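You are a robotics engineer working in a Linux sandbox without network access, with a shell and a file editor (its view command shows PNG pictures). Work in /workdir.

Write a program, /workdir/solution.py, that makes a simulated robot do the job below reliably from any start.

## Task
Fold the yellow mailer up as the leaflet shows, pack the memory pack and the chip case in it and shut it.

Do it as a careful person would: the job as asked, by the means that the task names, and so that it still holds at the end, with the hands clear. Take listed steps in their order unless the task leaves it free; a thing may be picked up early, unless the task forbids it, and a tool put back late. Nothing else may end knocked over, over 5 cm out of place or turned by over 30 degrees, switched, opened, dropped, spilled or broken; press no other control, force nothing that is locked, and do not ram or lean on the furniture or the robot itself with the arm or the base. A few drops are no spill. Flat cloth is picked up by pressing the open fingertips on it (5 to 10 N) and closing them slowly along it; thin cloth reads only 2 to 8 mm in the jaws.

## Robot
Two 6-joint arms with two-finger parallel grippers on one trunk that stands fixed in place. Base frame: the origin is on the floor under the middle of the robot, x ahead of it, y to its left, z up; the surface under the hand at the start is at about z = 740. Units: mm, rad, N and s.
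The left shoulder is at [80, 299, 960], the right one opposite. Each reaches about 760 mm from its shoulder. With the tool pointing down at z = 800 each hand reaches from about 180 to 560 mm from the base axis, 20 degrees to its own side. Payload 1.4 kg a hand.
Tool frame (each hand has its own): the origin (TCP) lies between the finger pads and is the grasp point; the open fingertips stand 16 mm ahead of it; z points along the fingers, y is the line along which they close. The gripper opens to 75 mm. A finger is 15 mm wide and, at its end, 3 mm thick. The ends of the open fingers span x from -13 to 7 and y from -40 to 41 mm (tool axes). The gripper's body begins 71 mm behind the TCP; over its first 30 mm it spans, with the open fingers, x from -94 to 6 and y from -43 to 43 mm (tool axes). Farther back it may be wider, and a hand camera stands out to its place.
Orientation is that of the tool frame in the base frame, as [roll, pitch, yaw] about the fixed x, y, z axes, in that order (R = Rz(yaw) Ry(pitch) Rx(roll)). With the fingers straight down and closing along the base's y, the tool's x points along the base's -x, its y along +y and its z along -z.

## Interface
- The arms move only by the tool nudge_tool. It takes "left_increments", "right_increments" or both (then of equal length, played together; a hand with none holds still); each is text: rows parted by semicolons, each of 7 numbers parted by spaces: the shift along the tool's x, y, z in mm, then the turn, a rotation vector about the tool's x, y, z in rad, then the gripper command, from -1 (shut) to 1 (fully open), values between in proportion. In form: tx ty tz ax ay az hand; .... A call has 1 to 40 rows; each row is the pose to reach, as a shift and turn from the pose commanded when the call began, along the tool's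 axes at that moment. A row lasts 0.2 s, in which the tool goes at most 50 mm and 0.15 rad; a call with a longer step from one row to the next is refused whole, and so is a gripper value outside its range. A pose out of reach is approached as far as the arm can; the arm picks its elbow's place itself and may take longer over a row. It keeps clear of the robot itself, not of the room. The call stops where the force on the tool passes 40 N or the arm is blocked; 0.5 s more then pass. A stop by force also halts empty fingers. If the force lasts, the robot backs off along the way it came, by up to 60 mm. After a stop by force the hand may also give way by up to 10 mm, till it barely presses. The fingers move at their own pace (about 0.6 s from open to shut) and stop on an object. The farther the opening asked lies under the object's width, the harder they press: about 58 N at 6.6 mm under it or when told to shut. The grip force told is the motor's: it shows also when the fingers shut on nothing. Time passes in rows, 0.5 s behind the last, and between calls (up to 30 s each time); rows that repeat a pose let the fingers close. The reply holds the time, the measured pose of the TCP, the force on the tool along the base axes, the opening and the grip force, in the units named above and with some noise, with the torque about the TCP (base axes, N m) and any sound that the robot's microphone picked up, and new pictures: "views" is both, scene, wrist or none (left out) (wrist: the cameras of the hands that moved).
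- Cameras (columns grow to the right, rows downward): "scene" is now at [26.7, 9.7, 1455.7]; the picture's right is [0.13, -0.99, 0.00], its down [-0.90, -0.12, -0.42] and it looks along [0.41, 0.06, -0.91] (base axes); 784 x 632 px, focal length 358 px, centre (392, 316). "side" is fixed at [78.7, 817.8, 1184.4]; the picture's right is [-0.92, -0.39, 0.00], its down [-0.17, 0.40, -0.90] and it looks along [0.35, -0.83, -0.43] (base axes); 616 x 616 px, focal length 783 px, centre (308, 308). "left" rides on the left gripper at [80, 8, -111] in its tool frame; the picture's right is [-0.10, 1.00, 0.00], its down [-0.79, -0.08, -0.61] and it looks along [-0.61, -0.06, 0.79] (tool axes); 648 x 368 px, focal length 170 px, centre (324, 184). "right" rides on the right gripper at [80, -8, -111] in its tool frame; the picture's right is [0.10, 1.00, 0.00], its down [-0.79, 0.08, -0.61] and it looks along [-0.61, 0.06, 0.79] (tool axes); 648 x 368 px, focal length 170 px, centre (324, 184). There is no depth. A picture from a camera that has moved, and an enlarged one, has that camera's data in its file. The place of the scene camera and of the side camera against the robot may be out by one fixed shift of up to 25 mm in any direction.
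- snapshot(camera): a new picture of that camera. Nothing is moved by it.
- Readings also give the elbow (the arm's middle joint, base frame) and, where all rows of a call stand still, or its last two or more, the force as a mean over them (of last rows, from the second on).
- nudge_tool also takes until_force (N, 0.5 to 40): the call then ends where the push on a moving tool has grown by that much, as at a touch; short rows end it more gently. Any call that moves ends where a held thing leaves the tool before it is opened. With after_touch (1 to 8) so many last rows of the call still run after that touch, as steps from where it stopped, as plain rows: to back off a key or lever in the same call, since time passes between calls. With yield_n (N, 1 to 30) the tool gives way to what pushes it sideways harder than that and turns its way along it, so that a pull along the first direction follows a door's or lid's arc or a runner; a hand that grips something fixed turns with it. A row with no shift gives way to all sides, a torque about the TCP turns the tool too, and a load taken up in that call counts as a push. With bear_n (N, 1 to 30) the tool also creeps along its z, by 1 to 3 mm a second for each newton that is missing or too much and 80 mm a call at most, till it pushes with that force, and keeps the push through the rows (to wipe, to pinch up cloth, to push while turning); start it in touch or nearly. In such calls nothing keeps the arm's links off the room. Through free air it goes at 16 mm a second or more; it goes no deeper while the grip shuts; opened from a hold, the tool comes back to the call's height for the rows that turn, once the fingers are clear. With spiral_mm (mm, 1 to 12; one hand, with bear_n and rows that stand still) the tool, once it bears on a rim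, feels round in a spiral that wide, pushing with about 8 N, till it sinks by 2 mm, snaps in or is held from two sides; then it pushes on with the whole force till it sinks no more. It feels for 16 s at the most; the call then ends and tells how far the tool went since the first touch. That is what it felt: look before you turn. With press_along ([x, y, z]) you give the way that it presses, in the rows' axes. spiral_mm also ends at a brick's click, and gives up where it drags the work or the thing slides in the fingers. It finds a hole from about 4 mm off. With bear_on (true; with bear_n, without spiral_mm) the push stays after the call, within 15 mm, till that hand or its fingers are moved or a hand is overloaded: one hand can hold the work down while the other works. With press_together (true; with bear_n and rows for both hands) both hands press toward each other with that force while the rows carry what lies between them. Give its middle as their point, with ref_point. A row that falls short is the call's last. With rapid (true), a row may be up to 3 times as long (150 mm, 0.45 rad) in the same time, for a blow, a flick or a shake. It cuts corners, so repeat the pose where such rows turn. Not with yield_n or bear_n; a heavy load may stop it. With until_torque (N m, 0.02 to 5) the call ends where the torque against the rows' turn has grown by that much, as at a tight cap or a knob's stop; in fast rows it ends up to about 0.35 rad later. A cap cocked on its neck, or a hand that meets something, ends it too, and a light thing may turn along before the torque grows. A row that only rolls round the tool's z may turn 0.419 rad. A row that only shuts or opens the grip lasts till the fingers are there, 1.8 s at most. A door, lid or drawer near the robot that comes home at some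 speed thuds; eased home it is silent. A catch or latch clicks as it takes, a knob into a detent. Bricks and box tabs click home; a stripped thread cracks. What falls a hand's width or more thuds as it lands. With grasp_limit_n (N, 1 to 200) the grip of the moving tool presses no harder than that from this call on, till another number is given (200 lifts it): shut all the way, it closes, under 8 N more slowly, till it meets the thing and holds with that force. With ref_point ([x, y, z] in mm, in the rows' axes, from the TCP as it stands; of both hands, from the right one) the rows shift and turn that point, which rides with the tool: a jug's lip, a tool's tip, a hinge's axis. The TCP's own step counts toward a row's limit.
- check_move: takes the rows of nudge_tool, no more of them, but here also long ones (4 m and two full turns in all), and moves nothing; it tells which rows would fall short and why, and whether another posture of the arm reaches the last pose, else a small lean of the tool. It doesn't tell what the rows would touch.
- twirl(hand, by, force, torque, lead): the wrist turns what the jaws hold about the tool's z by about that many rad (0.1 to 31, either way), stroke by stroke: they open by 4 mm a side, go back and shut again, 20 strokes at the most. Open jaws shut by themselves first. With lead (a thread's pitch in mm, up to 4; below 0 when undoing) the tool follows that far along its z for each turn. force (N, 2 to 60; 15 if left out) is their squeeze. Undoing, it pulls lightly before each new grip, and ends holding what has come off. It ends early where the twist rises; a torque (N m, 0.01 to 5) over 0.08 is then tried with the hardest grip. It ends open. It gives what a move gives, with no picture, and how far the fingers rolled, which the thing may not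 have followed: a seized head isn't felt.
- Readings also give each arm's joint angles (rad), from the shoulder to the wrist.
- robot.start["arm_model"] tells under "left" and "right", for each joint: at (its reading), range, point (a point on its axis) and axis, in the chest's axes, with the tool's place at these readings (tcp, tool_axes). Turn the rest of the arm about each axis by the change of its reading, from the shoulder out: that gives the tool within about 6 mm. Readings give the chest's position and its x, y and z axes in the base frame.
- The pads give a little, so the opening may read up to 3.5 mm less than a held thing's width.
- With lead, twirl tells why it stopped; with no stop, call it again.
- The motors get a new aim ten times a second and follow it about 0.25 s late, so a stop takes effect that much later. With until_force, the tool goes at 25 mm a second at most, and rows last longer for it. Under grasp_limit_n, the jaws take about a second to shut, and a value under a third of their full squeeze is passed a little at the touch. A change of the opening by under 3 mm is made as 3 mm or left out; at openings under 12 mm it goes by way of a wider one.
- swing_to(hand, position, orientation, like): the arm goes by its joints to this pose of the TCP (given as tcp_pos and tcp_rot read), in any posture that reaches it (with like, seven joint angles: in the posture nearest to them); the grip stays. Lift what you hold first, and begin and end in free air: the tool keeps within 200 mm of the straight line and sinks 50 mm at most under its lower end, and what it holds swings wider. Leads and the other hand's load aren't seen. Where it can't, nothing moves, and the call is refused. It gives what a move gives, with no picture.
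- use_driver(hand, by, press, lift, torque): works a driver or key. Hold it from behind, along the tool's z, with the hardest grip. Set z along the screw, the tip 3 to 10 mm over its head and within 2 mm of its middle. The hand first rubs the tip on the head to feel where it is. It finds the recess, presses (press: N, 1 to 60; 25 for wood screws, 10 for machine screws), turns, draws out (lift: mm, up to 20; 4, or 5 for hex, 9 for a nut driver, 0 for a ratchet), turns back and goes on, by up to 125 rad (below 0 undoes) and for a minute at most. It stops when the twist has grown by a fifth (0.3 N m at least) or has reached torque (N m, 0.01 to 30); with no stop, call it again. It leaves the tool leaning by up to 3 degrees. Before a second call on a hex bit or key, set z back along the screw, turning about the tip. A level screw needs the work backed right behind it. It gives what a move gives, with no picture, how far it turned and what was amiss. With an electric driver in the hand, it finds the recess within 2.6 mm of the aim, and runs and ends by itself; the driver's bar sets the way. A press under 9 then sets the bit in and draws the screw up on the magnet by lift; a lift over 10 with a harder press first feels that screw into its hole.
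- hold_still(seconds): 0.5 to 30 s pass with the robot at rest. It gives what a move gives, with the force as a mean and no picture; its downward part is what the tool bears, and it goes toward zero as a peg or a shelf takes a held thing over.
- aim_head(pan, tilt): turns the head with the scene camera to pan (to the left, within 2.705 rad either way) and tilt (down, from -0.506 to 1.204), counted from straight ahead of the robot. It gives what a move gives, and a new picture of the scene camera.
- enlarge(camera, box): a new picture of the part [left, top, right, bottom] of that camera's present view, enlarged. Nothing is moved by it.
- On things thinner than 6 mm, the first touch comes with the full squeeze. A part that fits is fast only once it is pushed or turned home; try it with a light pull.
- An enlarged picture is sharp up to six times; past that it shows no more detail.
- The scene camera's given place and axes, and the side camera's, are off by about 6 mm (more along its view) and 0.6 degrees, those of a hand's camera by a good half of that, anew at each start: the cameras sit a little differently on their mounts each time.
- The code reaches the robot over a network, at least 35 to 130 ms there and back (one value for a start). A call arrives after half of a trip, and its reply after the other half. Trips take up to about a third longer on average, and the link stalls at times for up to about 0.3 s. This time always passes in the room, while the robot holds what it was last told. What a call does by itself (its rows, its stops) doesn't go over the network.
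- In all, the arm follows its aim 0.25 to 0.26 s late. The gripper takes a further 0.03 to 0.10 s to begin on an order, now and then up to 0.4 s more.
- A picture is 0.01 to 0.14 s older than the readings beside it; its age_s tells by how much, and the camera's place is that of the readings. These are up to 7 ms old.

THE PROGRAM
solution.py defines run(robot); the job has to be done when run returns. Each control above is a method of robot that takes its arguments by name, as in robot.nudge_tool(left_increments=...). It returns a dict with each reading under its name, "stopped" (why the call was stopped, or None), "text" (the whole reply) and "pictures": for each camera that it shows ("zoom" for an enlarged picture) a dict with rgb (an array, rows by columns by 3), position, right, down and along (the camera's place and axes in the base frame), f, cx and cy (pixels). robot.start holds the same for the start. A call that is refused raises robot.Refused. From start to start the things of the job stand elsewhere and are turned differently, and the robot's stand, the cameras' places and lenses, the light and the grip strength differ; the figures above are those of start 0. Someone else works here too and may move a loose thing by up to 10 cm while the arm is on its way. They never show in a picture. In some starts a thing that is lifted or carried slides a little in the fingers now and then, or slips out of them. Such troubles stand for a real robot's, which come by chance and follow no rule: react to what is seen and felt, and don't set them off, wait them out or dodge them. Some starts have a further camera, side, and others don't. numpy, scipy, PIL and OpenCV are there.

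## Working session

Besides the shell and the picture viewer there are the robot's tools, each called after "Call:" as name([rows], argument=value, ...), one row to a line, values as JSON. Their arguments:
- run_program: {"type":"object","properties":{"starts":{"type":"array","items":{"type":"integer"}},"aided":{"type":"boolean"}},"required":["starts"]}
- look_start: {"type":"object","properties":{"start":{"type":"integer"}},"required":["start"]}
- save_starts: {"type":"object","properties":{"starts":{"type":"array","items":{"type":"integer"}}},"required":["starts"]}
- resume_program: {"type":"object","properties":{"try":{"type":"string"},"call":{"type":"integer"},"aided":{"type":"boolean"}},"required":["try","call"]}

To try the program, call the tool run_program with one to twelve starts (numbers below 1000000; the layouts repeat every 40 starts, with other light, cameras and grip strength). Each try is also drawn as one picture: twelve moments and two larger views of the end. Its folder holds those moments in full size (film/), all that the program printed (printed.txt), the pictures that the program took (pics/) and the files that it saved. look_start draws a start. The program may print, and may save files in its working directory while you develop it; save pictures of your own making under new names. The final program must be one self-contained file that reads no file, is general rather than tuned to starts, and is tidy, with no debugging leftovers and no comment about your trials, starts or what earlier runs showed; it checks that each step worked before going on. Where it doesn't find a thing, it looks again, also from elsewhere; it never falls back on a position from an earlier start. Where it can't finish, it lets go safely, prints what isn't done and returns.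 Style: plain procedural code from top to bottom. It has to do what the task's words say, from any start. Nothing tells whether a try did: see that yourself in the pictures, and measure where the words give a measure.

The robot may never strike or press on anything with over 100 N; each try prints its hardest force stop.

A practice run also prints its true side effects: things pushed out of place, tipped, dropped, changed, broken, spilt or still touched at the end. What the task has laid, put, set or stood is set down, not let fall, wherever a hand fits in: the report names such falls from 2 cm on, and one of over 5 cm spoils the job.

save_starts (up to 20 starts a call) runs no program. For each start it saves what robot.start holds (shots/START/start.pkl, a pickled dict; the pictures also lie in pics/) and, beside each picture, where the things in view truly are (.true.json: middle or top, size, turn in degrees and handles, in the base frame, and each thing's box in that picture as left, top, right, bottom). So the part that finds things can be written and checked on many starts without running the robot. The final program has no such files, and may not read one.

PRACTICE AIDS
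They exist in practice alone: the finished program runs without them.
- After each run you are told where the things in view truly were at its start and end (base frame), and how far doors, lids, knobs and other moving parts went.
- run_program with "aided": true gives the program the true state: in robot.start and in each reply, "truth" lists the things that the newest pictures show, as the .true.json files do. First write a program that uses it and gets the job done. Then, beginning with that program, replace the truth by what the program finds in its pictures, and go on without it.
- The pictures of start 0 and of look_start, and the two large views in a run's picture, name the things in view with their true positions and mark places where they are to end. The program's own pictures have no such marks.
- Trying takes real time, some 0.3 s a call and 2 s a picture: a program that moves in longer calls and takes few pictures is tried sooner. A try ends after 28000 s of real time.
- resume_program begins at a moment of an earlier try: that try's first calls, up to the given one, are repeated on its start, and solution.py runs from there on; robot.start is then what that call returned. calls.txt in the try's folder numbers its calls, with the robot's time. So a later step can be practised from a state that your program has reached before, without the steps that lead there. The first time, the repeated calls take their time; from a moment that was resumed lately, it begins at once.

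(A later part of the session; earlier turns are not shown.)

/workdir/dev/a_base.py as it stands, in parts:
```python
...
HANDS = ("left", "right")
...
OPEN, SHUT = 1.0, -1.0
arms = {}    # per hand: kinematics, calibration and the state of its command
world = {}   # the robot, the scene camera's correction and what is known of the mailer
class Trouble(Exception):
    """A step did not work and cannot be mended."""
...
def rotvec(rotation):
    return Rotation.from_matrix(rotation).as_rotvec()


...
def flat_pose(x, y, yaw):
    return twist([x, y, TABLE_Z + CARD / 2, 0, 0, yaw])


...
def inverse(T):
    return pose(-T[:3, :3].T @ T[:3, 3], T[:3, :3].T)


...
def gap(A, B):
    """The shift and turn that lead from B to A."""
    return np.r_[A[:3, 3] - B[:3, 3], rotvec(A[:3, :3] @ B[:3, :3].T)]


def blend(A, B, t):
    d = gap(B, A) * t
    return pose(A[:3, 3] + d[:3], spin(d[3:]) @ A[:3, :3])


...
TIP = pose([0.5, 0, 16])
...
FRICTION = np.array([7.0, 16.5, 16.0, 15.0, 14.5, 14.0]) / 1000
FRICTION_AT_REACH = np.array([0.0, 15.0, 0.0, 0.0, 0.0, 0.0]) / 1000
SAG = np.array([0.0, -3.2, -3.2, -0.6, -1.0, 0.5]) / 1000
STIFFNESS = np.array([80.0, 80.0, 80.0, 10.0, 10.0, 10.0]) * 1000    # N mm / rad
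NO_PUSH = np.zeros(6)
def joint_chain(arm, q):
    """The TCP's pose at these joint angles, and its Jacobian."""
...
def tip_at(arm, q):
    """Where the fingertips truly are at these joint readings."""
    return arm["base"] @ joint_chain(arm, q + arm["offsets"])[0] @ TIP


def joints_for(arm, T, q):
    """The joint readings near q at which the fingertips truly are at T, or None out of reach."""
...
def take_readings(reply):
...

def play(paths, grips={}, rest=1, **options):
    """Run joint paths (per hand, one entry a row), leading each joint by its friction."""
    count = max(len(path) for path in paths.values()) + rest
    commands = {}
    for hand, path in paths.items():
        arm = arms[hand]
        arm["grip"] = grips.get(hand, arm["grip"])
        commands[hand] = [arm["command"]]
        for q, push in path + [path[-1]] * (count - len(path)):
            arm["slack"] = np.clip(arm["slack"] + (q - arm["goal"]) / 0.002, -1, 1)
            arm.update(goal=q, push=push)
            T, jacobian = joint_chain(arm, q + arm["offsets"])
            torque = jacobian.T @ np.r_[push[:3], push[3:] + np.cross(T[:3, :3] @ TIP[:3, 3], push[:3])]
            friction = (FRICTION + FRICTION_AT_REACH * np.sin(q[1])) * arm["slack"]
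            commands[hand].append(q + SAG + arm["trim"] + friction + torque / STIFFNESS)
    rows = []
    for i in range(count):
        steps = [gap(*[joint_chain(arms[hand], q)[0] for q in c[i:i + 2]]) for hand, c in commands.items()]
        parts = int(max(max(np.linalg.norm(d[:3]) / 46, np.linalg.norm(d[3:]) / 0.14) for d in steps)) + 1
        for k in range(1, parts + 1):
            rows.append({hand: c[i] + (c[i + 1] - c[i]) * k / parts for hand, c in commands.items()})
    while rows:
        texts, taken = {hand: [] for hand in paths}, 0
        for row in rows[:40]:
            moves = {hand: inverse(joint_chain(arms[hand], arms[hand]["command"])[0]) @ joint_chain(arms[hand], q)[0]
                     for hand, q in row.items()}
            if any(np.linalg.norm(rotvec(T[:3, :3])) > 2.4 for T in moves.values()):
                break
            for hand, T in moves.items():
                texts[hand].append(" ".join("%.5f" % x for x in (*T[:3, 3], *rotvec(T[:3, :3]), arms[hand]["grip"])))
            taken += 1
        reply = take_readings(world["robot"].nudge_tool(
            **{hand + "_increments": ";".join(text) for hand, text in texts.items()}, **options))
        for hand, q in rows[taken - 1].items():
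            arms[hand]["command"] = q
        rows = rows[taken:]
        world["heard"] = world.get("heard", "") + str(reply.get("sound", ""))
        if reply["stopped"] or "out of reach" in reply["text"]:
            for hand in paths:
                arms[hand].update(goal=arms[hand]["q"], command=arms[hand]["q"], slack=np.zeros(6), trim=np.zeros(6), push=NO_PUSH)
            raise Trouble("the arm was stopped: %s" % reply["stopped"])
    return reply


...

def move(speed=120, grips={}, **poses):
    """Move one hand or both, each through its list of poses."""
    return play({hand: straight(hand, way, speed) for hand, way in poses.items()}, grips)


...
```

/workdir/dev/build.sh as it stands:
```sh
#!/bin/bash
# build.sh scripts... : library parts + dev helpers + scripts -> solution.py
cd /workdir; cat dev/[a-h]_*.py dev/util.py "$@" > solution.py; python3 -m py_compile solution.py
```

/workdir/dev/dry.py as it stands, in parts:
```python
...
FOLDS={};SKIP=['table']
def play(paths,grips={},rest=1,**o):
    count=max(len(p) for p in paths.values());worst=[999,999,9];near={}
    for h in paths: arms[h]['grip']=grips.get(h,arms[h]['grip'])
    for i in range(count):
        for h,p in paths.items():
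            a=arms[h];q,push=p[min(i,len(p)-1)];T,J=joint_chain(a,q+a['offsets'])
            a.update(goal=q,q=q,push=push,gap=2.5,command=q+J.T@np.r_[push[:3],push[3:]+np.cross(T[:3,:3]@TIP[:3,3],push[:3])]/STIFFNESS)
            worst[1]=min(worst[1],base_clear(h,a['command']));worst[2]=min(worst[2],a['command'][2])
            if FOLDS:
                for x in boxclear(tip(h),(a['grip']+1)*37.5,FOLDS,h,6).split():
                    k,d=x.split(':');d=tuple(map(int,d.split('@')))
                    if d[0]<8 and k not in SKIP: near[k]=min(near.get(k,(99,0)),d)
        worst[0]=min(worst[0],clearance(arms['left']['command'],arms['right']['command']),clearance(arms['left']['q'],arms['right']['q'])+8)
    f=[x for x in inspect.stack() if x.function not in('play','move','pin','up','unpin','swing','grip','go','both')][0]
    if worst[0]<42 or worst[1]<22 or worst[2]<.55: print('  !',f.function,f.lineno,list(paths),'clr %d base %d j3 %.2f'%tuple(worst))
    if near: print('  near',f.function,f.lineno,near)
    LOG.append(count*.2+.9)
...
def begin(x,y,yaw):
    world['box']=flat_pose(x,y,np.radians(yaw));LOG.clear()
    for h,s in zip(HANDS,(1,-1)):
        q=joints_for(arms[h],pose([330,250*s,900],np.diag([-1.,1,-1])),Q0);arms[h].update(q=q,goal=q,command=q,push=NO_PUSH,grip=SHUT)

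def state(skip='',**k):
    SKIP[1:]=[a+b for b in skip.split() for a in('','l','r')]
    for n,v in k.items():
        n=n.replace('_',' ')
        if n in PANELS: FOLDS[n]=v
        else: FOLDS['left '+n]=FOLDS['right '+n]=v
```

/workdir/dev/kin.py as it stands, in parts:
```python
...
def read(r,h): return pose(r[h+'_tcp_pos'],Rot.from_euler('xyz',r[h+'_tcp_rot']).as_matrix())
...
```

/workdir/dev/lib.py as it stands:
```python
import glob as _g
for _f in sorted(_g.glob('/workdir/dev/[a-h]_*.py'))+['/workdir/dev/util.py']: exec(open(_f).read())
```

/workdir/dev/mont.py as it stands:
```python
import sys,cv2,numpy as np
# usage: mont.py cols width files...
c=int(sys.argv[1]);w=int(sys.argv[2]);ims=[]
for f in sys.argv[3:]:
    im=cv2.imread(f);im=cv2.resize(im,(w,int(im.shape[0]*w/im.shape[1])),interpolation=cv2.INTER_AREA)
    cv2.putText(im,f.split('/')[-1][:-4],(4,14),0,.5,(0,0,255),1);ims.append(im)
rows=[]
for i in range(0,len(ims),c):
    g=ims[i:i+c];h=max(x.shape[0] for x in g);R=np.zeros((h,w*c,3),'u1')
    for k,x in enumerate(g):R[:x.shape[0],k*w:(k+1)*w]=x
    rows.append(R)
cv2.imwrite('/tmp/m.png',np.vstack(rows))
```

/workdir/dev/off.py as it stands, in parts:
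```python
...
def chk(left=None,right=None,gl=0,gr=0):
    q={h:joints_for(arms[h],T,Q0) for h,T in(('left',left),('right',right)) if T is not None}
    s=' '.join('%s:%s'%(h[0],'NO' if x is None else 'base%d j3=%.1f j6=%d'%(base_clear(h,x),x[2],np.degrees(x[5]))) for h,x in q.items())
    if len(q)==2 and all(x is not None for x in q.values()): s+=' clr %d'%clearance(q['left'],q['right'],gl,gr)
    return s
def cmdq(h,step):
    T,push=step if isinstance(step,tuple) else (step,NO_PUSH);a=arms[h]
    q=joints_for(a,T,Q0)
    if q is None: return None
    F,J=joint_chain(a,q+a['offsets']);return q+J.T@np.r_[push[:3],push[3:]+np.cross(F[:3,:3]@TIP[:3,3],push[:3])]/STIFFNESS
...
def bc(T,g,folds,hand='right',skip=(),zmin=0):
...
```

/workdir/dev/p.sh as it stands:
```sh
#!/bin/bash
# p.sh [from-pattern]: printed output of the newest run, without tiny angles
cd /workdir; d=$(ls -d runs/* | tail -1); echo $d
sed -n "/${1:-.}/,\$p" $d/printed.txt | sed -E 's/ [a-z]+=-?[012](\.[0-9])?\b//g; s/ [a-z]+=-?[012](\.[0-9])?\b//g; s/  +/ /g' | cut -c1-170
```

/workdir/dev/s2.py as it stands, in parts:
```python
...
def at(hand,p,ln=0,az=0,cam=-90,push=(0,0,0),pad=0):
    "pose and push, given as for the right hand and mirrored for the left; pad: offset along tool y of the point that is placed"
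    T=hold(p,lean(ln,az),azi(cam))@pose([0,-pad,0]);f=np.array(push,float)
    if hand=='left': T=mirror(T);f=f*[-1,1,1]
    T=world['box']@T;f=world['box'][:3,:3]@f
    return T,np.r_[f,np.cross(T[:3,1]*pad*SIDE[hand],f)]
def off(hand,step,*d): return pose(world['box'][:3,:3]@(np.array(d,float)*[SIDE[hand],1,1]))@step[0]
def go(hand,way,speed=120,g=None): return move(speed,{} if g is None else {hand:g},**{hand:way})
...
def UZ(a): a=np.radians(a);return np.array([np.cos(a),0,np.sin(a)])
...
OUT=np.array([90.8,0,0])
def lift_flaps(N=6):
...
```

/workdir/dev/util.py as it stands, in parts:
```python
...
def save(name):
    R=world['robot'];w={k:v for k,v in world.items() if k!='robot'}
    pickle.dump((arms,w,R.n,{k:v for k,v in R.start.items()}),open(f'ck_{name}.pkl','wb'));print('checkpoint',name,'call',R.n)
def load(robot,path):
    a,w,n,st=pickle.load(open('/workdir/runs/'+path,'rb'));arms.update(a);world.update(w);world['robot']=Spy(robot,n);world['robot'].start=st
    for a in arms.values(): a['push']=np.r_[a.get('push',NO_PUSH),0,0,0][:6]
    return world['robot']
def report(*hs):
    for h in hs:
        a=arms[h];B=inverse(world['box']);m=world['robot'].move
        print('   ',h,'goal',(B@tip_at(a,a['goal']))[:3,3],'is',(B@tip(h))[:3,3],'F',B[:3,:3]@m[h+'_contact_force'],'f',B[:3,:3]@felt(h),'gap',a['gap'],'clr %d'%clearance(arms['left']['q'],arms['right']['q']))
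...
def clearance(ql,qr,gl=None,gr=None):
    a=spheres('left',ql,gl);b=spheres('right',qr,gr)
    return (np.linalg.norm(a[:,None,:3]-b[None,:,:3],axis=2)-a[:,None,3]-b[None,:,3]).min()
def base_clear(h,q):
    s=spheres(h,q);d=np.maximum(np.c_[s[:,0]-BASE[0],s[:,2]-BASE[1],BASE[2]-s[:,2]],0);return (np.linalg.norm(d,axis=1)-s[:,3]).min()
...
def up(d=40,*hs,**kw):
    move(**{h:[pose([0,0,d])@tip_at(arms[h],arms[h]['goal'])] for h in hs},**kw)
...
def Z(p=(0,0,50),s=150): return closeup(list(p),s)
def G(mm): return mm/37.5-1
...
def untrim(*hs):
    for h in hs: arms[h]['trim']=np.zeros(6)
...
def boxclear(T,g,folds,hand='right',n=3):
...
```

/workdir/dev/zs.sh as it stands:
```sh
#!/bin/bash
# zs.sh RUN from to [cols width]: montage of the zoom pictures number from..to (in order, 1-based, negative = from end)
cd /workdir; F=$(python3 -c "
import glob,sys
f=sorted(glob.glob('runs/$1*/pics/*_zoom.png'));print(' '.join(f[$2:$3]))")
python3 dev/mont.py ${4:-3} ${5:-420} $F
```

```bash
cd /workdir; dev/zs.sh 056 -6 100 3 480
```

```text
(no output)
```

View /tmp/m.png

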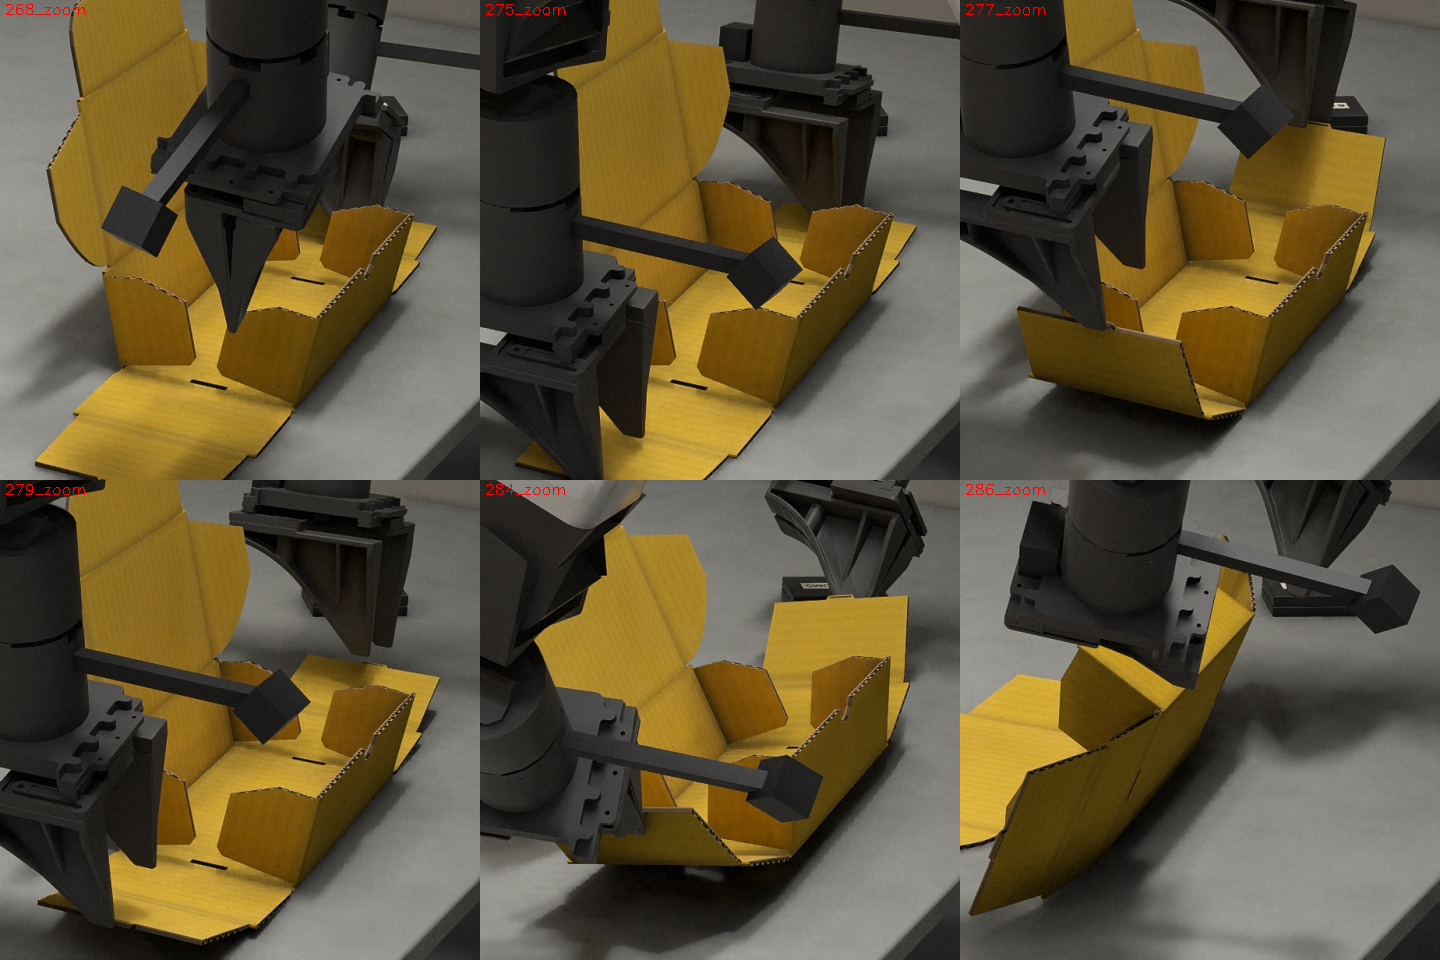

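```bash
cd /workdir
cat >> dev/s2.py <<'E'
TOP=np.array([87.5,0,59])
def RA(h,a,f=0): return at(h,OUT+108*UZ(a)+5*UZ(a-90)+[0,-8,0],np.interp(a,[10,90],[52,38]),np.interp(a,[10,90],[-5,-28]),-100,f*UZ(a+90))
RG=44
def RO(h,b,f=0):
    return at(h,TOP+np.interp(b,[170,240],[42,36])*UZ(b)+np.interp(b,[90,130],[8,5])*UZ(b-90)+[0,-6,0],np.interp(b,[90,180,240],[38,27,22]),np.interp(b,[90,180,240],[-28,-50,-85]),np.interp(b,[90,240],[-100,-90]),f*UZ(b+90),RG/2)
E
cat > /tmp/t.py <<'E'
exec(open('/workdir/dev/off.py').read())
for f in('s1','s2'): exec(compile(open('/workdir/dev/%s.py'%f).read(),f,'exec'))
world['box']=flat_pose(385,0,-np.pi/2)
F={'front':79,'back':77}
for h in HANDS: F.update({h+' front ear':90,h+' back ear':90,h+' wing':18})
path=[(RA('right',90,2),0)]+[(RO('right',b,3.5),RG) for b in(120,150,180,210,240)]
for (T,p),g in path: print(chk(right=T),boxclear(T,g,F,'right',4))
Q=[(cmdq('right',s),cmdq('right',s[0]),g) for s,g in path]
F.update({'left outer':90,'left top':90,'left inner':90});res=[]
for u in(10,25,40):
  for v in(-15,5):
    for ln in(15,28):
      for az in(-80,-60,-40,-20,0):
        for cam in(-150,-130,-110,-90,-60,-30,0):
            P=at('left',[u,v,1.4],ln,az,cam,(0,0,-16));c=bc(P[0],0,F,'left',('floor','table'))
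            if c<5: continue
            a=cmdq('left',P);b=cmdq('left',P[0])
            if a is None or b is None: continue
            res.append((int(min(min(clearance(a,x,0,g)-35,clearance(b,y,0,g)-15) for x,y,g in Q)),int(c),u,v,ln,az,cam,int(base_clear('left',a))))
for u in(10,25,40): print(sorted([r for r in res if r[2]==u])[::-1][:6])
E
python3 /tmp/t.py
```

```text
r:base131 j3=2.2 j6=39 rw:39@56 rfe:53@1 rbe:60@1 front:68@1
r:base112 j3=2.2 j6=40 rfe:29@1 rw:32@66 rbe:39@1 lid:43@66
r:base103 j3=2.2 j6=41 rfe:13@1 rw:17@66 rbe:26@1 lid:27@66
r:base94 j3=2.1 j6=41 rfe:-1@1 rw:6@66 rbe:17@8 lid:21@66
r:base83 j3=2.1 j6=39 rfe:5@1 rw:6@66 rbe:15@16 lid:21@66
r:base82 j3=2.0 j6=36 rw:3@66 lid:18@66 rfe:20@1 rbe:21@16
[(42, 5, 10, -15, 28, -40, -90, 49), (33, 5, 10, -15, 28, -20, -60, 83), (22, 5, 10, -15, 15, -60, -110, 73), (21, 13, 10, -15, 28, -40, -60, 61), (21, 11, 10, -15, 28, -60, -90, 34), (21, 5, 10, 5, 28, -80, -130, 61)]
[(48, 5, 25, -15, 28, -20, -60, 82), (37, 5, 25, -15, 15, -60, -110, 73), (36, 10, 25, -15, 28, -40, -60, 60), (36, 8, 25, -15, 28, -60, -90, 33), (29, 7, 25, -15, 28, 0, -30, 139), (25, 9, 25, 5, 28, -20, -30, 130)]
[(52, 7, 40, -15, 28, -60, -90, 33), (38, 6, 40, 5, 28, -80, -110, 49), (37, 5, 40, -15, 28, -80, -110, 30), (33, 7, 40, -15, 15, -80, -110, 69), (29, 7, 40, -15, 15, -40, -60, 92), (29, 5, 40, 5, 28, 0, 0, 168)]
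```

```bash
cd /workdir; python3 - <<'E'
s=open('dev/s2.py').read()
s=s[:s.index('RG=44')]+'''def RO(h,b,f=0,g=60):
    return at(h,TOP+np.interp(b,[170,240],[42,38])*UZ(b)+np.interp(b,[90,130,240,270],[8,5,4,4.8])*UZ(b-90)+[0,-6,0],np.interp(b,[90,170],[38,24]),np.interp(b,[90,170,200],[-28,-65,-88]),np.interp(b,[90,200],[-100,-90]),f*UZ(b+90),g/2)
def pin_floor(h,N=16):
    P=at(h,[25,-15,1.4],28,-40,-60,(0,0,-N))
    go(h,[off(h,P,40,0,130),off(h,P,10,0,60),off(h,P,0,0,10)],g=SHUT);go(h,[P[0],P],30);report(h)
def roll(h):
    C=[70*SIDE[h],0,40]
    go(h,[off(h,RA(h,6),45,0,30),off(h,RA(h,6),35,0,6)],g=SHUT);Z()
    for s in((8,20,35),(50,65,80,90)):
        go(h,[RA(h,a,1.8*(a>15)) for a in s],60);report(h);Z()
    go(h,[off(h,RO(h,90),8,0,0)],60,g=G(60));Z()
    for s in((100,115,130),(145,160,175)):
        go(h,[RO(h,b,3) for b in s],60);report(h);Z()
    for b,g in((200,54),(220,46),(238,34),(255,22)):
        go(h,[RO(h,b,3,g)],50,g=G(g));report(h);Z(C,80)
    go(h,[RO(h,270,0,9)],50,g=G(16));Z(C,80);save('j')
    r=grip(25,**{h:SHUT});print(r['text']);report(h);Z(C,80)
    grip(**{h:G(35)});Z(C,80)
    up(70,h);Z()
'''
open('dev/s2.py','w').write(s)
E
cat > dev/x2.py <<'E'
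def run(robot):
    robot=load(robot,'056_start3/ck_h.pkl')
    up(110,'right');pin_floor('right');roll('left');save('k')
E
cat > /tmp/t.py <<'E'
exec(open('/workdir/dev/off.py').read())
for f in('s1','s2','dry'): exec(compile(open('/workdir/dev/%s.py'%f).read(),f,'exec'))
ZS=Z
def grip(*a,**k): return dict(text='')
for x,y,yaw in((389,11,-84),):
    begin(x,y,yaw);state('o t i',front=79,back=77,front_ear=90,back_ear=90,wing=18);lift_flaps();up(110,'right');pin_floor('right');roll('left');print(sum(LOG))
E
python3 /tmp/t.py; dev/build.sh dev/s1.py dev/s2.py dev/x2.py
```

```text
  near pin_floor 67 {'floor': (7, 1)}
  near pin_floor 67 {'floor': (-2, 1)}
  ! roll 77 ['left'] clr 39 base 79 j3 2.00
  near roll 77 {'lfe': (6, 1)}
  near roll 78 {'lfe': (6, 1)}

  near roll 81 {'lfe': (6, 8)}
40.0
```

Call:
resume_program(try="056_start3", call=231, aided=true)

```text
start 3: the program crashed; ended at 426 s after 20 calls; force stops 0; side effects: mailer is still touched; mailer left inner is still touched; picture: runs/057_start3/film.png
truly, at the start (base frame, mm): yellow mailer middle [456.0, -36.0, 741.0], turned -83.0 degrees; memory pack middle [476.0, 263.0, 748.0], turned 97.0 degrees; yellow mailer inside top [460.0, -35.0, 743.0], turned -83.0 degrees; chip case middle [499.0, -374.0, 748.0], turned 36.0 degrees; yellow mailer left inner wall middle [434.0, 148.0, 741.0], turned to -0.0 degrees (shut 90.0, open 0.0); yellow mailer right inner wall middle [479.0, -220.0, 741.0], turned to -0.0 degrees (shut 90.0, open 0.0)
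truly, at the end (base frame, mm): yellow mailer middle [389.0, 11.0, 741.0], turned -84.0 degrees; memory pack middle [472.0, 275.0, 748.0], turned 95.0 degrees; yellow mailer inside top [393.0, 11.0, 743.0], turned -84.0 degrees; chip case middle [499.0, -374.0, 748.0], turned 36.0 degrees; yellow mailer left wall top middle [377.0, 136.0, 793.0], turned to 33.4 degrees (shut 90.0, open 0.0); yellow mailer left front ear middle [341.0, 100.0, 775.0], turned to 74.4 degrees (shut 90.0, open 0.0); yellow mailer left outer wall middle [378.0, 119.0, 765.0], turned to 53.6 degrees (shut 90.0, open 0.0); yellow mailer left inner wall middle [377.0, 135.0, 824.0], turned to 5.4 degrees (shut 90.0, open 0.0); yellow mailer front wall middle [329.0, 5.0, 769.0], turned to 72.6 degrees (shut 90.0, open 0.0); yellow mailer right front ear middle [359.0, -80.0, 775.0], turned to 89.5 degrees (shut 90.0, open 0.0); yellow mailer left back ear middle [416.0, 102.0, 774.0], turned to 88.7 degrees (shut 90.0, open 0.0); yellow mailer right back ear middle [434.0, -72.0, 774.0], turned to 91.3 degrees (shut 90.0, open 0.0); yellow mailer back wall middle [447.0, 17.0, 770.0], turned to 76.1 degrees (shut 90.0, open 0.0); yellow mailer right outer wall middle [401.0, -109.0, 744.0], turned to 5.6 degrees (shut 90.0, open 0.0); yellow mailer left lid wing middle [456.0, 119.0, 848.0], turned to 0.3 degrees (shut 90.0, open 0.0); yellow mailer right wall top middle [404.0, -141.0, 748.0], turned to 8.4 degrees (shut 90.0, open 0.0)
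truly, parts that move: yellow mailer left inner wall turns from 90 (shut) to 0 (open) degrees: -0 at the start, -0.1 to 14.5 on the way, 5.4 at the end; yellow mailer right inner wall turns from 90 (shut) to 0 (open) degrees: -0 at the start, -0.1 to 14.4 on the way, 1.1 at the end; yellow mailer right wall top turns from 90 (shut) to 0 (open) degrees: 0.9 at the start, 0.8 to 23.9 on the way, 8.4 at the end; yellow mailer right outer wall turns from 90 (shut) to 0 (open) degrees: -0.1 at the start, -0.1 to 20.7 on the way, 5.6 at the end; yellow mailer right front ear turns from 90 (shut) to 0 (open) degrees: 89.6 at the start, 89.5 to 89.6 on the way, 89.5 at the end; yellow mailer left wall top turns from 90 (shut) to 0 (open) degrees: 1.1 at the start, 0.7 to 33.4 on the way, 33.4 at the end; yellow mailer left outer wall turns from 90 (shut) to 0 (open) degrees: 0 at the start, -0.1 to 80.3 on the way, 53.6 at the end; yellow mailer left back ear turns from 90 (shut) to 0 (open) degrees: 88.9 at the start, 88.7 to 88.9 on the way, 88.7 at the end
9.5 row=5.6 rwt=8.4
    left goal [-95.8  -8.  108. ] is [-90.7  -6.3 112.7] F [-1.6 -0.5 -5.5] f [ 1.   0.1 -0.9] gap 0.0 clr 85
  Z240 bw=76.1 fw=79.1 lbe=88.7 lfe=88.7 liw=6.6 llw=0.3 low=80.3 lwt=17.7 rbe=91.3 rfe=89.5 row=5.6 rwt=8.4
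  Z242 bw=76.1 fw=79.1 lbe=88.7 lfe=88.7 liw=1.7 llw=0.3 low=43.5 lwt=10.7 rbe=91.3 rfe=89.5 row=5.6 rwt=8.4
    left goal [-91.4  -9.   81.9] is [-90.6 -15.   78.8] F [-4.6 -4.9  0.2] f [ 1.5  0.4 -2.4] gap 59.9 clr 67
  Z244 bw=76.1 fw=79.1 lbe=88.7 lfe=88.7 liw=1.7 llw=0.3 low=67.1 lwt=10.6 rbe=91.3 rfe=89.5 row=5.6 rwt=8.4
    left goal [-75.9  -7.2  62. ] is [-86.4 -16.6  52.1] F [-5.5 -4.4  0.5] f [ 0.2 -0.1 -0.7] gap 59.9 clr 49
  Z246 bw=76.1 fw=79.1 lbe=88.7 lfe=88.7 liw=1.8 llw=0.3 low=66.1 lwt=11.2 rbe=91.3 rfe=89.5 row=5.6 rwt=8.4
    left goal [-75.1  -6.   48.9] is [-94.7 -17.3  40.6] F [-5.9 -4.9  2.8] f [ 0.3  0.1 -1. ] gap 53.8 clr 39
  Z248 bw=76.1 fw=79.1 lbe=88.7 lfe=88.7 liw=7.2 llw=0.3 low=62.9 lwt=18.1 rbe=91.3 rfe=89.5 row=5.6 rwt=8.4
    left goal [-77.8  -6.   36.7] is [-110.8  -17.8   30.9] F [-0.8  0.2  8.1] f [ 2.   1.2 -5.3] gap 46.2 clr 43
  Z250 bw=76.1 fw=79.1 lbe=88.7 lfe=85.7 liw=13.1 llw=0.3 low=48.8 lwt=30.6 rbe=91.3 rfe=89.5 row=5.6 rwt=8.4
   call 251 ['stopped in row 2 (left hand): the held thing left the tool; the commanded pose is now the measured one']
Traceback (most recent call last):
  File "solution.py", line 760, in run
    up(110,'right');pin_floor('right');roll('left');save('k')
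                                       ~~~~^^^^^^^^
  File "solution.py", line 753, in roll
    go(h,[RO(h,b,3,g)],50,g=G(g));report(h);Z(C,80)
    ~~^^^^^^^^^^^^^^^^^^^^^^^^^^^
  File "solution.py", line 685, in go
    def go(hand,way,speed=120,g=None): return move(speed,{} if g is None else {hand:g},**{hand:way})
                                              ~~~~^^^^^^^^^^^^^^^^^^^^^^^^^^^^^^^^^^^^^^^^^^^^^^^^^^
  File "solution.py", line 231, in move
    return play({hand: straight(hand, way, speed) for hand, way in poses.items()}, grips)
  File "solution.py", line 206, in play
    raise Trouble("the arm was stopped: %s" % reply["stopped"])
<run_path>.Trouble: the arm was stopped: stopped in row 2 (left hand): the held thing left the tool; the commanded pose is now the measured one
```

```bash
cd /workdir; dev/p.sh | head -12; dev/zs.sh 057 -8 100 4 400
```

```text
runs/057_start3
 right goal [ 25. -15. 1.4] is [ 27.5 -19.3 1.4] F [ 1.3 -0.6 22.3] f [ -1.2 1. -18.8] gap 0.0 clr 171
 Z236 bw=76.1 fw=79.1 lbe=88.7 lfe=88.7 low=5.4 lwt=9.7 rbe=91.3 rfe=89.5 row=5.6 rwt=8.4
 left goal [-182.1 -8. 57.9] is [-179. -7.8 63.9] F [-3.9 4.9 -3.2] f [ 1.5 0.5 -0.6] gap 0.0 clr 176
 Z238 bw=76.1 fw=79.1 lbe=88.7 lfe=88.7 liw=6.8 low=26.5 lwt=18.3 rbe=91.3 rfe=89.5 row=5.6 rwt=8.4
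 left goal [-95.8 -8. 108. ] is [-90.7 -6.3 112.7] F [-1.6 -0.5 -5.5] f [ 1. 0.1 -0.9] gap 0.0 clr 85
 Z240 bw=76.1 fw=79.1 lbe=88.7 lfe=88.7 liw=6.6 low=80.3 lwt=17.7 rbe=91.3 rfe=89.5 row=5.6 rwt=8.4
 Z242 bw=76.1 fw=79.1 lbe=88.7 lfe=88.7 low=43.5 lwt=10.7 rbe=91.3 rfe=89.5 row=5.6 rwt=8.4
 left goal [-91.4 -9. 81.9] is [-90.6 -15. 78.8] F [-4.6 -4.9 0.2] f [ 1.5 0.4 -2.4] gap 59.9 clr 67
 Z244 bw=76.1 fw=79.1 lbe=88.7 lfe=88.7 low=67.1 lwt=10.6 rbe=91.3 rfe=89.5 row=5.6 rwt=8.4
 left goal [-75.9 -7.2 62. ] is [-86.4 -16.6 52.1] F [-5.5 -4.4 0.5] f [ 0.2 -0.1 -0.7] gap 59.9 clr 49
 Z246 bw=76.1 fw=79.1 lbe=88.7 lfe=88.7 low=66.1 lwt=11.2 rbe=91.3 rfe=89.5 row=5.6 rwt=8.4
```

View /tmp/m.png

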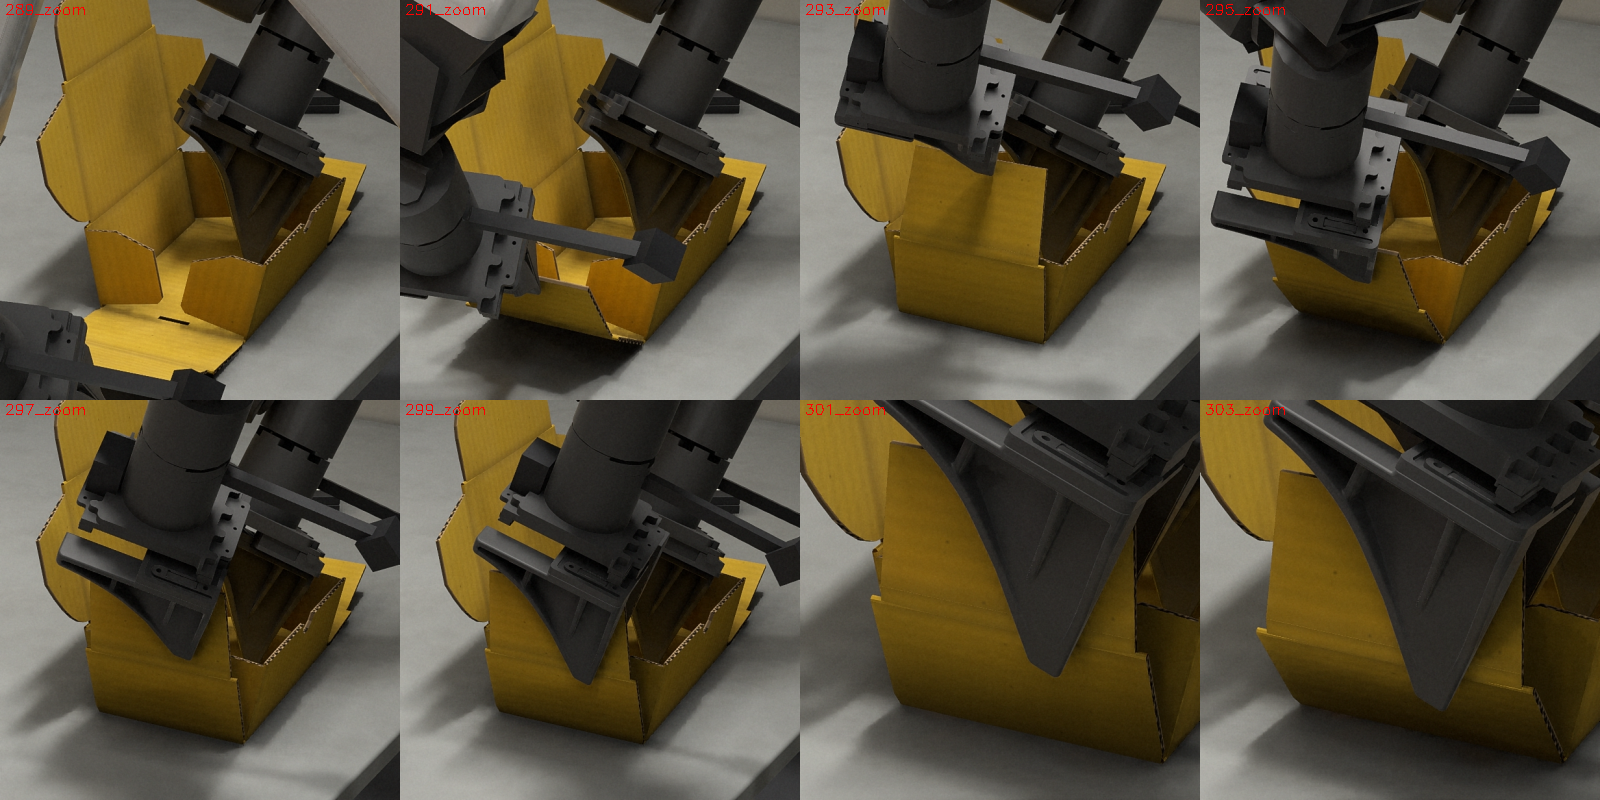

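```bash
cd /workdir; python3 - <<'E'
s=open('dev/a_base.py').read()
old=s[s.index('def play('):s.index('def move(')]
new='''def play(paths, grips={}, rest=1, **options):
    """Run joint paths (per hand, one entry a row), leading each joint by its friction and by the push wanted."""
    count = max(len(path) for path in paths.values()) + rest
    commands = {}
    for hand, path in paths.items():
        arm = arms[hand]
        arm["grip"] = grips.get(hand, arm["grip"])
        commands[hand] = [np.r_[arm["command"], arm["grip"]]]
        for q, push, *jaws in path + [path[-1]] * (count - len(path)):
            arm["slack"] = np.clip(arm["slack"] + (q - arm["goal"]) / 0.002, -1, 1)
            arm.update(goal=q, push=push, grip=jaws[0] if jaws else arm["grip"])
            T, jacobian = joint_chain(arm, q + arm["offsets"])
            torque = jacobian.T @ np.r_[push[:3], push[3:] + np.cross(T[:3, :3] @ TIP[:3, 3], push[:3])]
            friction = (FRICTION + FRICTION_AT_REACH * np.sin(q[1])) * arm["slack"]
            commands[hand].append(np.r_[q + SAG + arm["trim"] + friction + torque / STIFFNESS, arm["grip"]])
    rows = []
    for i in range(count):
        steps = [gap(*[joint_chain(arms[hand], q[:6])[0] for q in c[i:i + 2]]) for hand, c in commands.items()]
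        parts = int(max(max(np.linalg.norm(d[:3]) / 46, np.linalg.norm(d[3:]) / 0.14) for d in steps)) + 1
        for k in range(1, parts + 1):
            rows.append({hand: c[i] + (c[i + 1] - c[i]) * k / parts for hand, c in commands.items()})
    while rows:
        texts, taken = {hand: [] for hand in paths}, 0
        for row in rows[:40]:
            moves = {hand: inverse(joint_chain(arms[hand], arms[hand]["command"])[0]) @ joint_chain(arms[hand], q[:6])[0]
                     for hand, q in row.items()}
            if any(np.linalg.norm(rotvec(T[:3, :3])) > 2.4 for T in moves.values()):
                break
            for hand, T in moves.items():
                texts[hand].append(" ".join("%.5f" % x for x in (*T[:3, 3], *rotvec(T[:3, :3]), row[hand][6])))
            taken += 1
        reply = take_readings(world["robot"].nudge_tool(
            **{hand + "_increments": ";".join(text) for hand, text in texts.items()}, **options))
        for hand, q in rows[taken - 1].items():
            arms[hand]["command"] = q[:6]
        rows = rows[taken:]
        world["heard"] = world.get("heard", "") + str(reply.get("sound", ""))
        if reply["stopped"] or "out of reach" in reply["text"]:
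            for hand in paths:
                arms[hand].update(goal=arms[hand]["q"], command=arms[hand]["q"], slack=np.zeros(6), trim=np.zeros(6), push=NO_PUSH)
            raise Trouble("the arm was stopped: %s" % reply["stopped"])
    return reply


def straight(hand, poses, speed):
    """The joint path that takes the fingertips straight through these poses at this speed (mm/s).

    A pose may come with the push to give there, and with the gripper command to reach there."""
    arm = arms[hand]
    q, path = arm["goal"], []
    last, last_push, last_jaws = tip_at(arm, q), arm["push"], arm["grip"]
    for step in poses:
        T, push, *jaws = step if isinstance(step, tuple) else (step, NO_PUSH)
        d = gap(T, last)
        length = max(np.linalg.norm(d[:3]), 150 * np.linalg.norm(d[3:]), 2 * np.linalg.norm(push[:3] - last_push[:3]))
        count = int(length / (0.2 * speed)) + 1
        for t in np.arange(1, count + 1) / count:
            q = joints_for(arm, blend(last, T, t), q)
            if q is None:
                raise Trouble("the %s hand cannot reach %s" % (hand, np.round(T[:3, 3])))
            path.append((q, last_push + (push - last_push) * t, *[last_jaws + (j - last_jaws) * t for j in jaws]))
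        last, last_push, last_jaws = T, push, jaws[0] if jaws else last_jaws
    return path


'''
s=s.replace(old,new);open('dev/a_base.py','w').write(s)
s=open('dev/dry.py').read()
s=s.replace("q,push=p[min(i,len(p)-1)];","q,push,*jw=p[min(i,len(p)-1)];a['grip']=jw[0] if jw else a['grip'];")
open('dev/dry.py','w').write(s)
s=open('dev/off.py').read()
s=s.replace("T,push=step if","T,push,*_=step if");open('dev/off.py','w').write(s)
s=open('dev/s2.py').read()
s=s.replace("f*UZ(b+90),g/2)\n","f*UZ(b+90),g/2)+(G(g),)\n")
s=s[:s.index('def roll(h)')]+'''def follow(h,way,speed=60,gain=.7,show=None):
    "go through the stances one by one, making up for what the load holds the hand back"
    a=arms[h]
    for step in way:
        go(h,[step],speed);a['trim']=np.clip(a['trim']+gain*(a['goal']-a['q']),-TRIM,TRIM)
        if show: report(h);Z(*show)
TRIM=np.array([.04,.04,.04,.12,.12,.05])
def roll(h):
    C=[70*SIDE[h],0,40]
    go(h,[off(h,RA(h,6),45,0,30),off(h,RA(h,6),35,0,6)],g=SHUT)
    go(h,[RA(h,a,1.5*(a>15)) for a in(8,20,35,50,65,80)],60);report(h);Z();save('j0')
    follow(h,[RO(h,b,f,g) for b,f,g in((100,2,0),(120,3,12),(140,3,34),(160,3,56),(180,3,60),(200,3,54),(220,3,46),(238,3,34),(255,2,22))],show=(C,90))
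    untrim(h);go(h,[RO(h,270,0,9)[:2]],50,g=G(16));Z(C,80);save('j')
    r=grip(25,**{h:SHUT});print(r['text']);report(h);Z(C,80)
    grip(**{h:G(35)});Z(C,80)
    up(70,h);Z()
'''
open('dev/s2.py','w').write(s)
E
python3 /tmp/t.py; dev/build.sh dev/s1.py dev/s2.py dev/x2.py
```

```text
  near pin_floor 67 {'floor': (7, 1)}
  near pin_floor 67 {'floor': (-2, 1)}
  ! follow 72 ['left'] clr 39 base 79 j3 2.00
  near follow 72 {'lfe': (6, 1)}
  near roll 80 {'lfe': (6, 1)}

  near roll 83 {'lfe': (6, 8)}
39.300000000000004
```

Call:
resume_program(try="056_start3", call=231, aided=true)

```text
start 3: the program crashed; ended at 427 s after 25 calls; force stops 0; side effects: mailer is still touched; mailer left side is still touched; mailer left inner is still touched; picture: runs/058_start3/film.png
truly, at the start (base frame, mm): yellow mailer middle [456.0, -36.0, 741.0], turned -83.0 degrees; memory pack middle [476.0, 263.0, 748.0], turned 97.0 degrees; yellow mailer inside top [460.0, -35.0, 743.0], turned -83.0 degrees; chip case middle [499.0, -374.0, 748.0], turned 36.0 degrees; yellow mailer left inner wall middle [434.0, 148.0, 741.0], turned to -0.0 degrees (shut 90.0, open 0.0); yellow mailer right inner wall middle [479.0, -220.0, 741.0], turned to -0.0 degrees (shut 90.0, open 0.0)
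truly, at the end (base frame, mm): yellow mailer middle [389.0, 11.0, 741.0], turned -84.0 degrees; memory pack middle [472.0, 275.0, 748.0], turned 95.0 degrees; yellow mailer inside top [393.0, 12.0, 743.0], turned -84.0 degrees; chip case middle [499.0, -374.0, 748.0], turned 36.0 degrees; yellow mailer left inner wall middle [381.0, 90.0, 776.0], turned to 109.8 degrees (shut 90.0, open 0.0); yellow mailer left outer wall middle [380.0, 102.0, 771.0], turned to 89.5 degrees (shut 90.0, open 0.0); yellow mailer left front ear middle [346.0, 95.0, 773.0], turned to 89.3 degrees (shut 90.0, open 0.0); yellow mailer left wall top middle [380.0, 99.0, 802.0], turned to 57.1 degrees (shut 90.0, open 0.0); yellow mailer left back ear middle [416.0, 102.0, 774.0], turned to 89.5 degrees (shut 90.0, open 0.0); yellow mailer front wall middle [332.0, 6.0, 770.0], turned to 78.8 degrees (shut 90.0, open 0.0); yellow mailer right front ear middle [363.0, -79.0, 773.0], turned to 89.5 degrees (shut 90.0, open 0.0); yellow mailer right back ear middle [433.0, -72.0, 774.0], turned to 91.3 degrees (shut 90.0, open 0.0); yellow mailer back wall middle [447.0, 17.0, 770.0], turned to 76.8 degrees (shut 90.0, open 0.0); yellow mailer right outer wall middle [401.0, -109.0, 744.0], turned to 5.6 degrees (shut 90.0, open 0.0); yellow mailer left lid wing middle [455.0, 119.0, 848.0], turned to 0.3 degrees (shut 90.0, open 0.0); yellow mailer right wall top middle [404.0, -141.0, 748.0], turned to 8.4 degrees (shut 90.0, open 0.0)
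truly, parts that move: yellow mailer left inner wall turns from 90 (shut) to 0 (open) degrees: -0 at the start, -0 to 109.8 on the way, 109.8 at the end; yellow mailer right inner wall turns from 90 (shut) to 0 (open) degrees: -0 at the start, -0 to 1.1 on the way, 1.1 at the end; yellow mailer left wall top turns from 90 (shut) to 0 (open) degrees: 9.7 at the start, 9.7 to 71.4 on the way, 57.1 at the end; yellow mailer right wall top turns from 90 (shut) to 0 (open) degrees: 8.4 at the start, 8.4 to 8.4 on the way, 8.4 at the end; yellow mailer left outer wall turns from 90 (shut) to 0 (open) degrees: 5.4 at the start, 5.4 to 91.6 on the way, 89.5 at the end; yellow mailer right outer wall turns from 90 (shut) to 0 (open) degrees: 5.6 at the start, 5.6 to 5.6 on the way, 5.6 at the end; yellow mailer left front ear turns from 90 (shut) to 0 (open) degrees: 88.8 at the start, 88.7 to 97.1 on the way, 89.3 at the end; yellow mailer left back ear turns from 90 (shut) to 0 (open) degrees: 88.7 at the start, 88.7 to 96.7 on the way, 89.5 at the end
45 bw=75.9 fw=78.7 lbe=96.7 lfe=94.5 liw=11.5 llw=0.3 low=91.1 lwt=59.2 rbe=91.3 rfe=89.5 row=5.6 rwt=8.4
    left goal [-75.7  -6.9  59.2] is [-81.1  -7.   56.8] F [-3.9 -3.7  3.2] f [-1.2 -0.4 -2.1] gap 59.1 clr 42
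  Z247 bw=75.9 fw=78.7 lbe=91 lfe=89.6 liw=27.8 llw=0.3 low=87.5 lwt=71.4 rbe=91.3 rfe=89.5 row=5.6 rwt=8.4
    left goal [-75.1  -6.   48.9] is [-80.8  -6.5  48.9] F [-3.9 -4.3  3.3] f [-1.5 -0.3 -2. ] gap 53.0 clr 35
  Z249 bw=76.3 fw=78.7 lbe=94.7 lfe=89.2 liw=50.2 llw=0.3 low=88.5 lwt=67.6 rbe=91.3 rfe=89.5 row=5.6 rwt=8.4
    left goal [-77.8  -6.   36.7] is [-85.8  -6.   36.2] F [2.7 0.8 5.5] f [-1.2 -0.  -3.4] gap 46.2 clr 38
  Z251 bw=76.2 fw=78.7 lbe=88.8 lfe=89 liw=72.3 llw=0.3 low=87.9 lwt=67.5 rbe=91.3 rfe=89.5 row=5.6 rwt=8.4
    left goal [-80.9  -6.   28.5] is [-83.4  -6.3  29.6] F [2.2 0.4 5.6] f [-1.2  0.3 -4.2] gap 34.4 clr 37
  Z253 bw=76.3 fw=78.7 lbe=88.9 lfe=89 liw=85.4 llw=0.3 low=88.4 lwt=64.7 rbe=91.3 rfe=89.5 row=5.6 rwt=8.4
    left goal [-84.4  -6.   23.3] is [-84.3  -6.6  25.7] F [ 2.8 -0.7  6.4] f [-0.2  1.2 -5.1] gap 21.3 clr 39
  Z255 bw=76.5 fw=78.7 lbe=89.2 lfe=89.2 liw=100.9 llw=0.3 low=89 lwt=60.8 rbe=91.3 rfe=89.5 row=5.6 rwt=8.4
   call 256 ['stopped in row 2 (left hand): the held thing left the tool; the commanded pose is now the measured one']
Traceback (most recent call last):
  File "solution.py", line 764, in run
    up(110,'right');pin_floor('right');roll('left');save('k')
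                                       ~~~~^^^^^^^^
  File "solution.py", line 758, in roll
    untrim(h);go(h,[RO(h,270,0,9)[:2]],50,g=G(16));Z(C,80);save('j')
              ~~^^^^^^^^^^^^^^^^^^^^^^^^^^^^^^^^^^
  File "solution.py", line 687, in go
    def go(hand,way,speed=120,g=None): return move(speed,{} if g is None else {hand:g},**{hand:way})
                                              ~~~~^^^^^^^^^^^^^^^^^^^^^^^^^^^^^^^^^^^^^^^^^^^^^^^^^^
  File "solution.py", line 233, in move
    return play({hand: straight(hand, way, speed) for hand, way in poses.items()}, grips)
  File "solution.py", line 206, in play
    raise Trouble("the arm was stopped: %s" % reply["stopped"])
<run_path>.Trouble: the arm was stopped: stopped in row 2 (left hand): the held thing left the tool; the commanded pose is now the measured one
```

```bash
cd /workdir; dev/p.sh | head -14 | sed -E 's/ (r[a-z]+|bw|fw)=[0-9.]+//g'; dev/zs.sh 058 -8 100 4 400
```

```text
runs/058_start3
 right goal [ 25. -15. 1.4] is [ 27.3 -18.9 0.9] F [ 1.6 0.3 22. ] f [ -1.1 0.9 -18.5] gap 0.0 clr 171
 left goal [-114.5 -8. 105.5] is [-111.2 -9.1 108.6] F [-1.3 0.3 -4.6] f [ 1.2 0.3 -1.1] gap 0.0 clr 105
 Z237 lbe=88.7 lfe=88.7 liw=6.5 low=70 lwt=17.7
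checkpoint j0 call 237
 left goal [-87.3 -6. 101.6] is [-83. -8.3 103.6] F [-4.4 -5.5 0.8] f [ 1.6 0.6 -1.7] gap 0.0 clr 80
 Z239 lbe=88.7 lfe=88.7 liw=6.1 low=86.3 lwt=17.2
 left goal [-76.7 -6.7 95.4] is [-71.2 -4.8 99. ] F [-5.4 -4.7 1.4] f [ 1.2 0.2 -3.3] gap 12.2 clr 65
 Z241 lbe=91.5 lfe=91.9 liw=10.4 low=90.7 lwt=23.9
 left goal [-74.2 -7.5 83.6] is [-74. -7. 83.6] F [-3.4 -4.2 0.5] f [-0.3 -0.5 -2.4] gap 34.0 clr 62
 Z243 lbe=95.5 lfe=97.1 liw=11.8 low=91.6 lwt=38.7
 left goal [-76.7 -7.7 70.6] is [-78.7 -7.9 69.4] F [-3.7 -3.9 2.9] f [-0.9 -0.3 -2.8] gap 56.0 clr 51
 Z245 lbe=96.7 lfe=94.5 liw=11.5 low=91.1 lwt=59.2
 left goal [-75.7 -6.9 59.2] is [-81.1 -7. 56.8] F [-3.9 -3.7 3.2] f [-1.2 -0.4 -2.1] gap 59.1 clr 42
```

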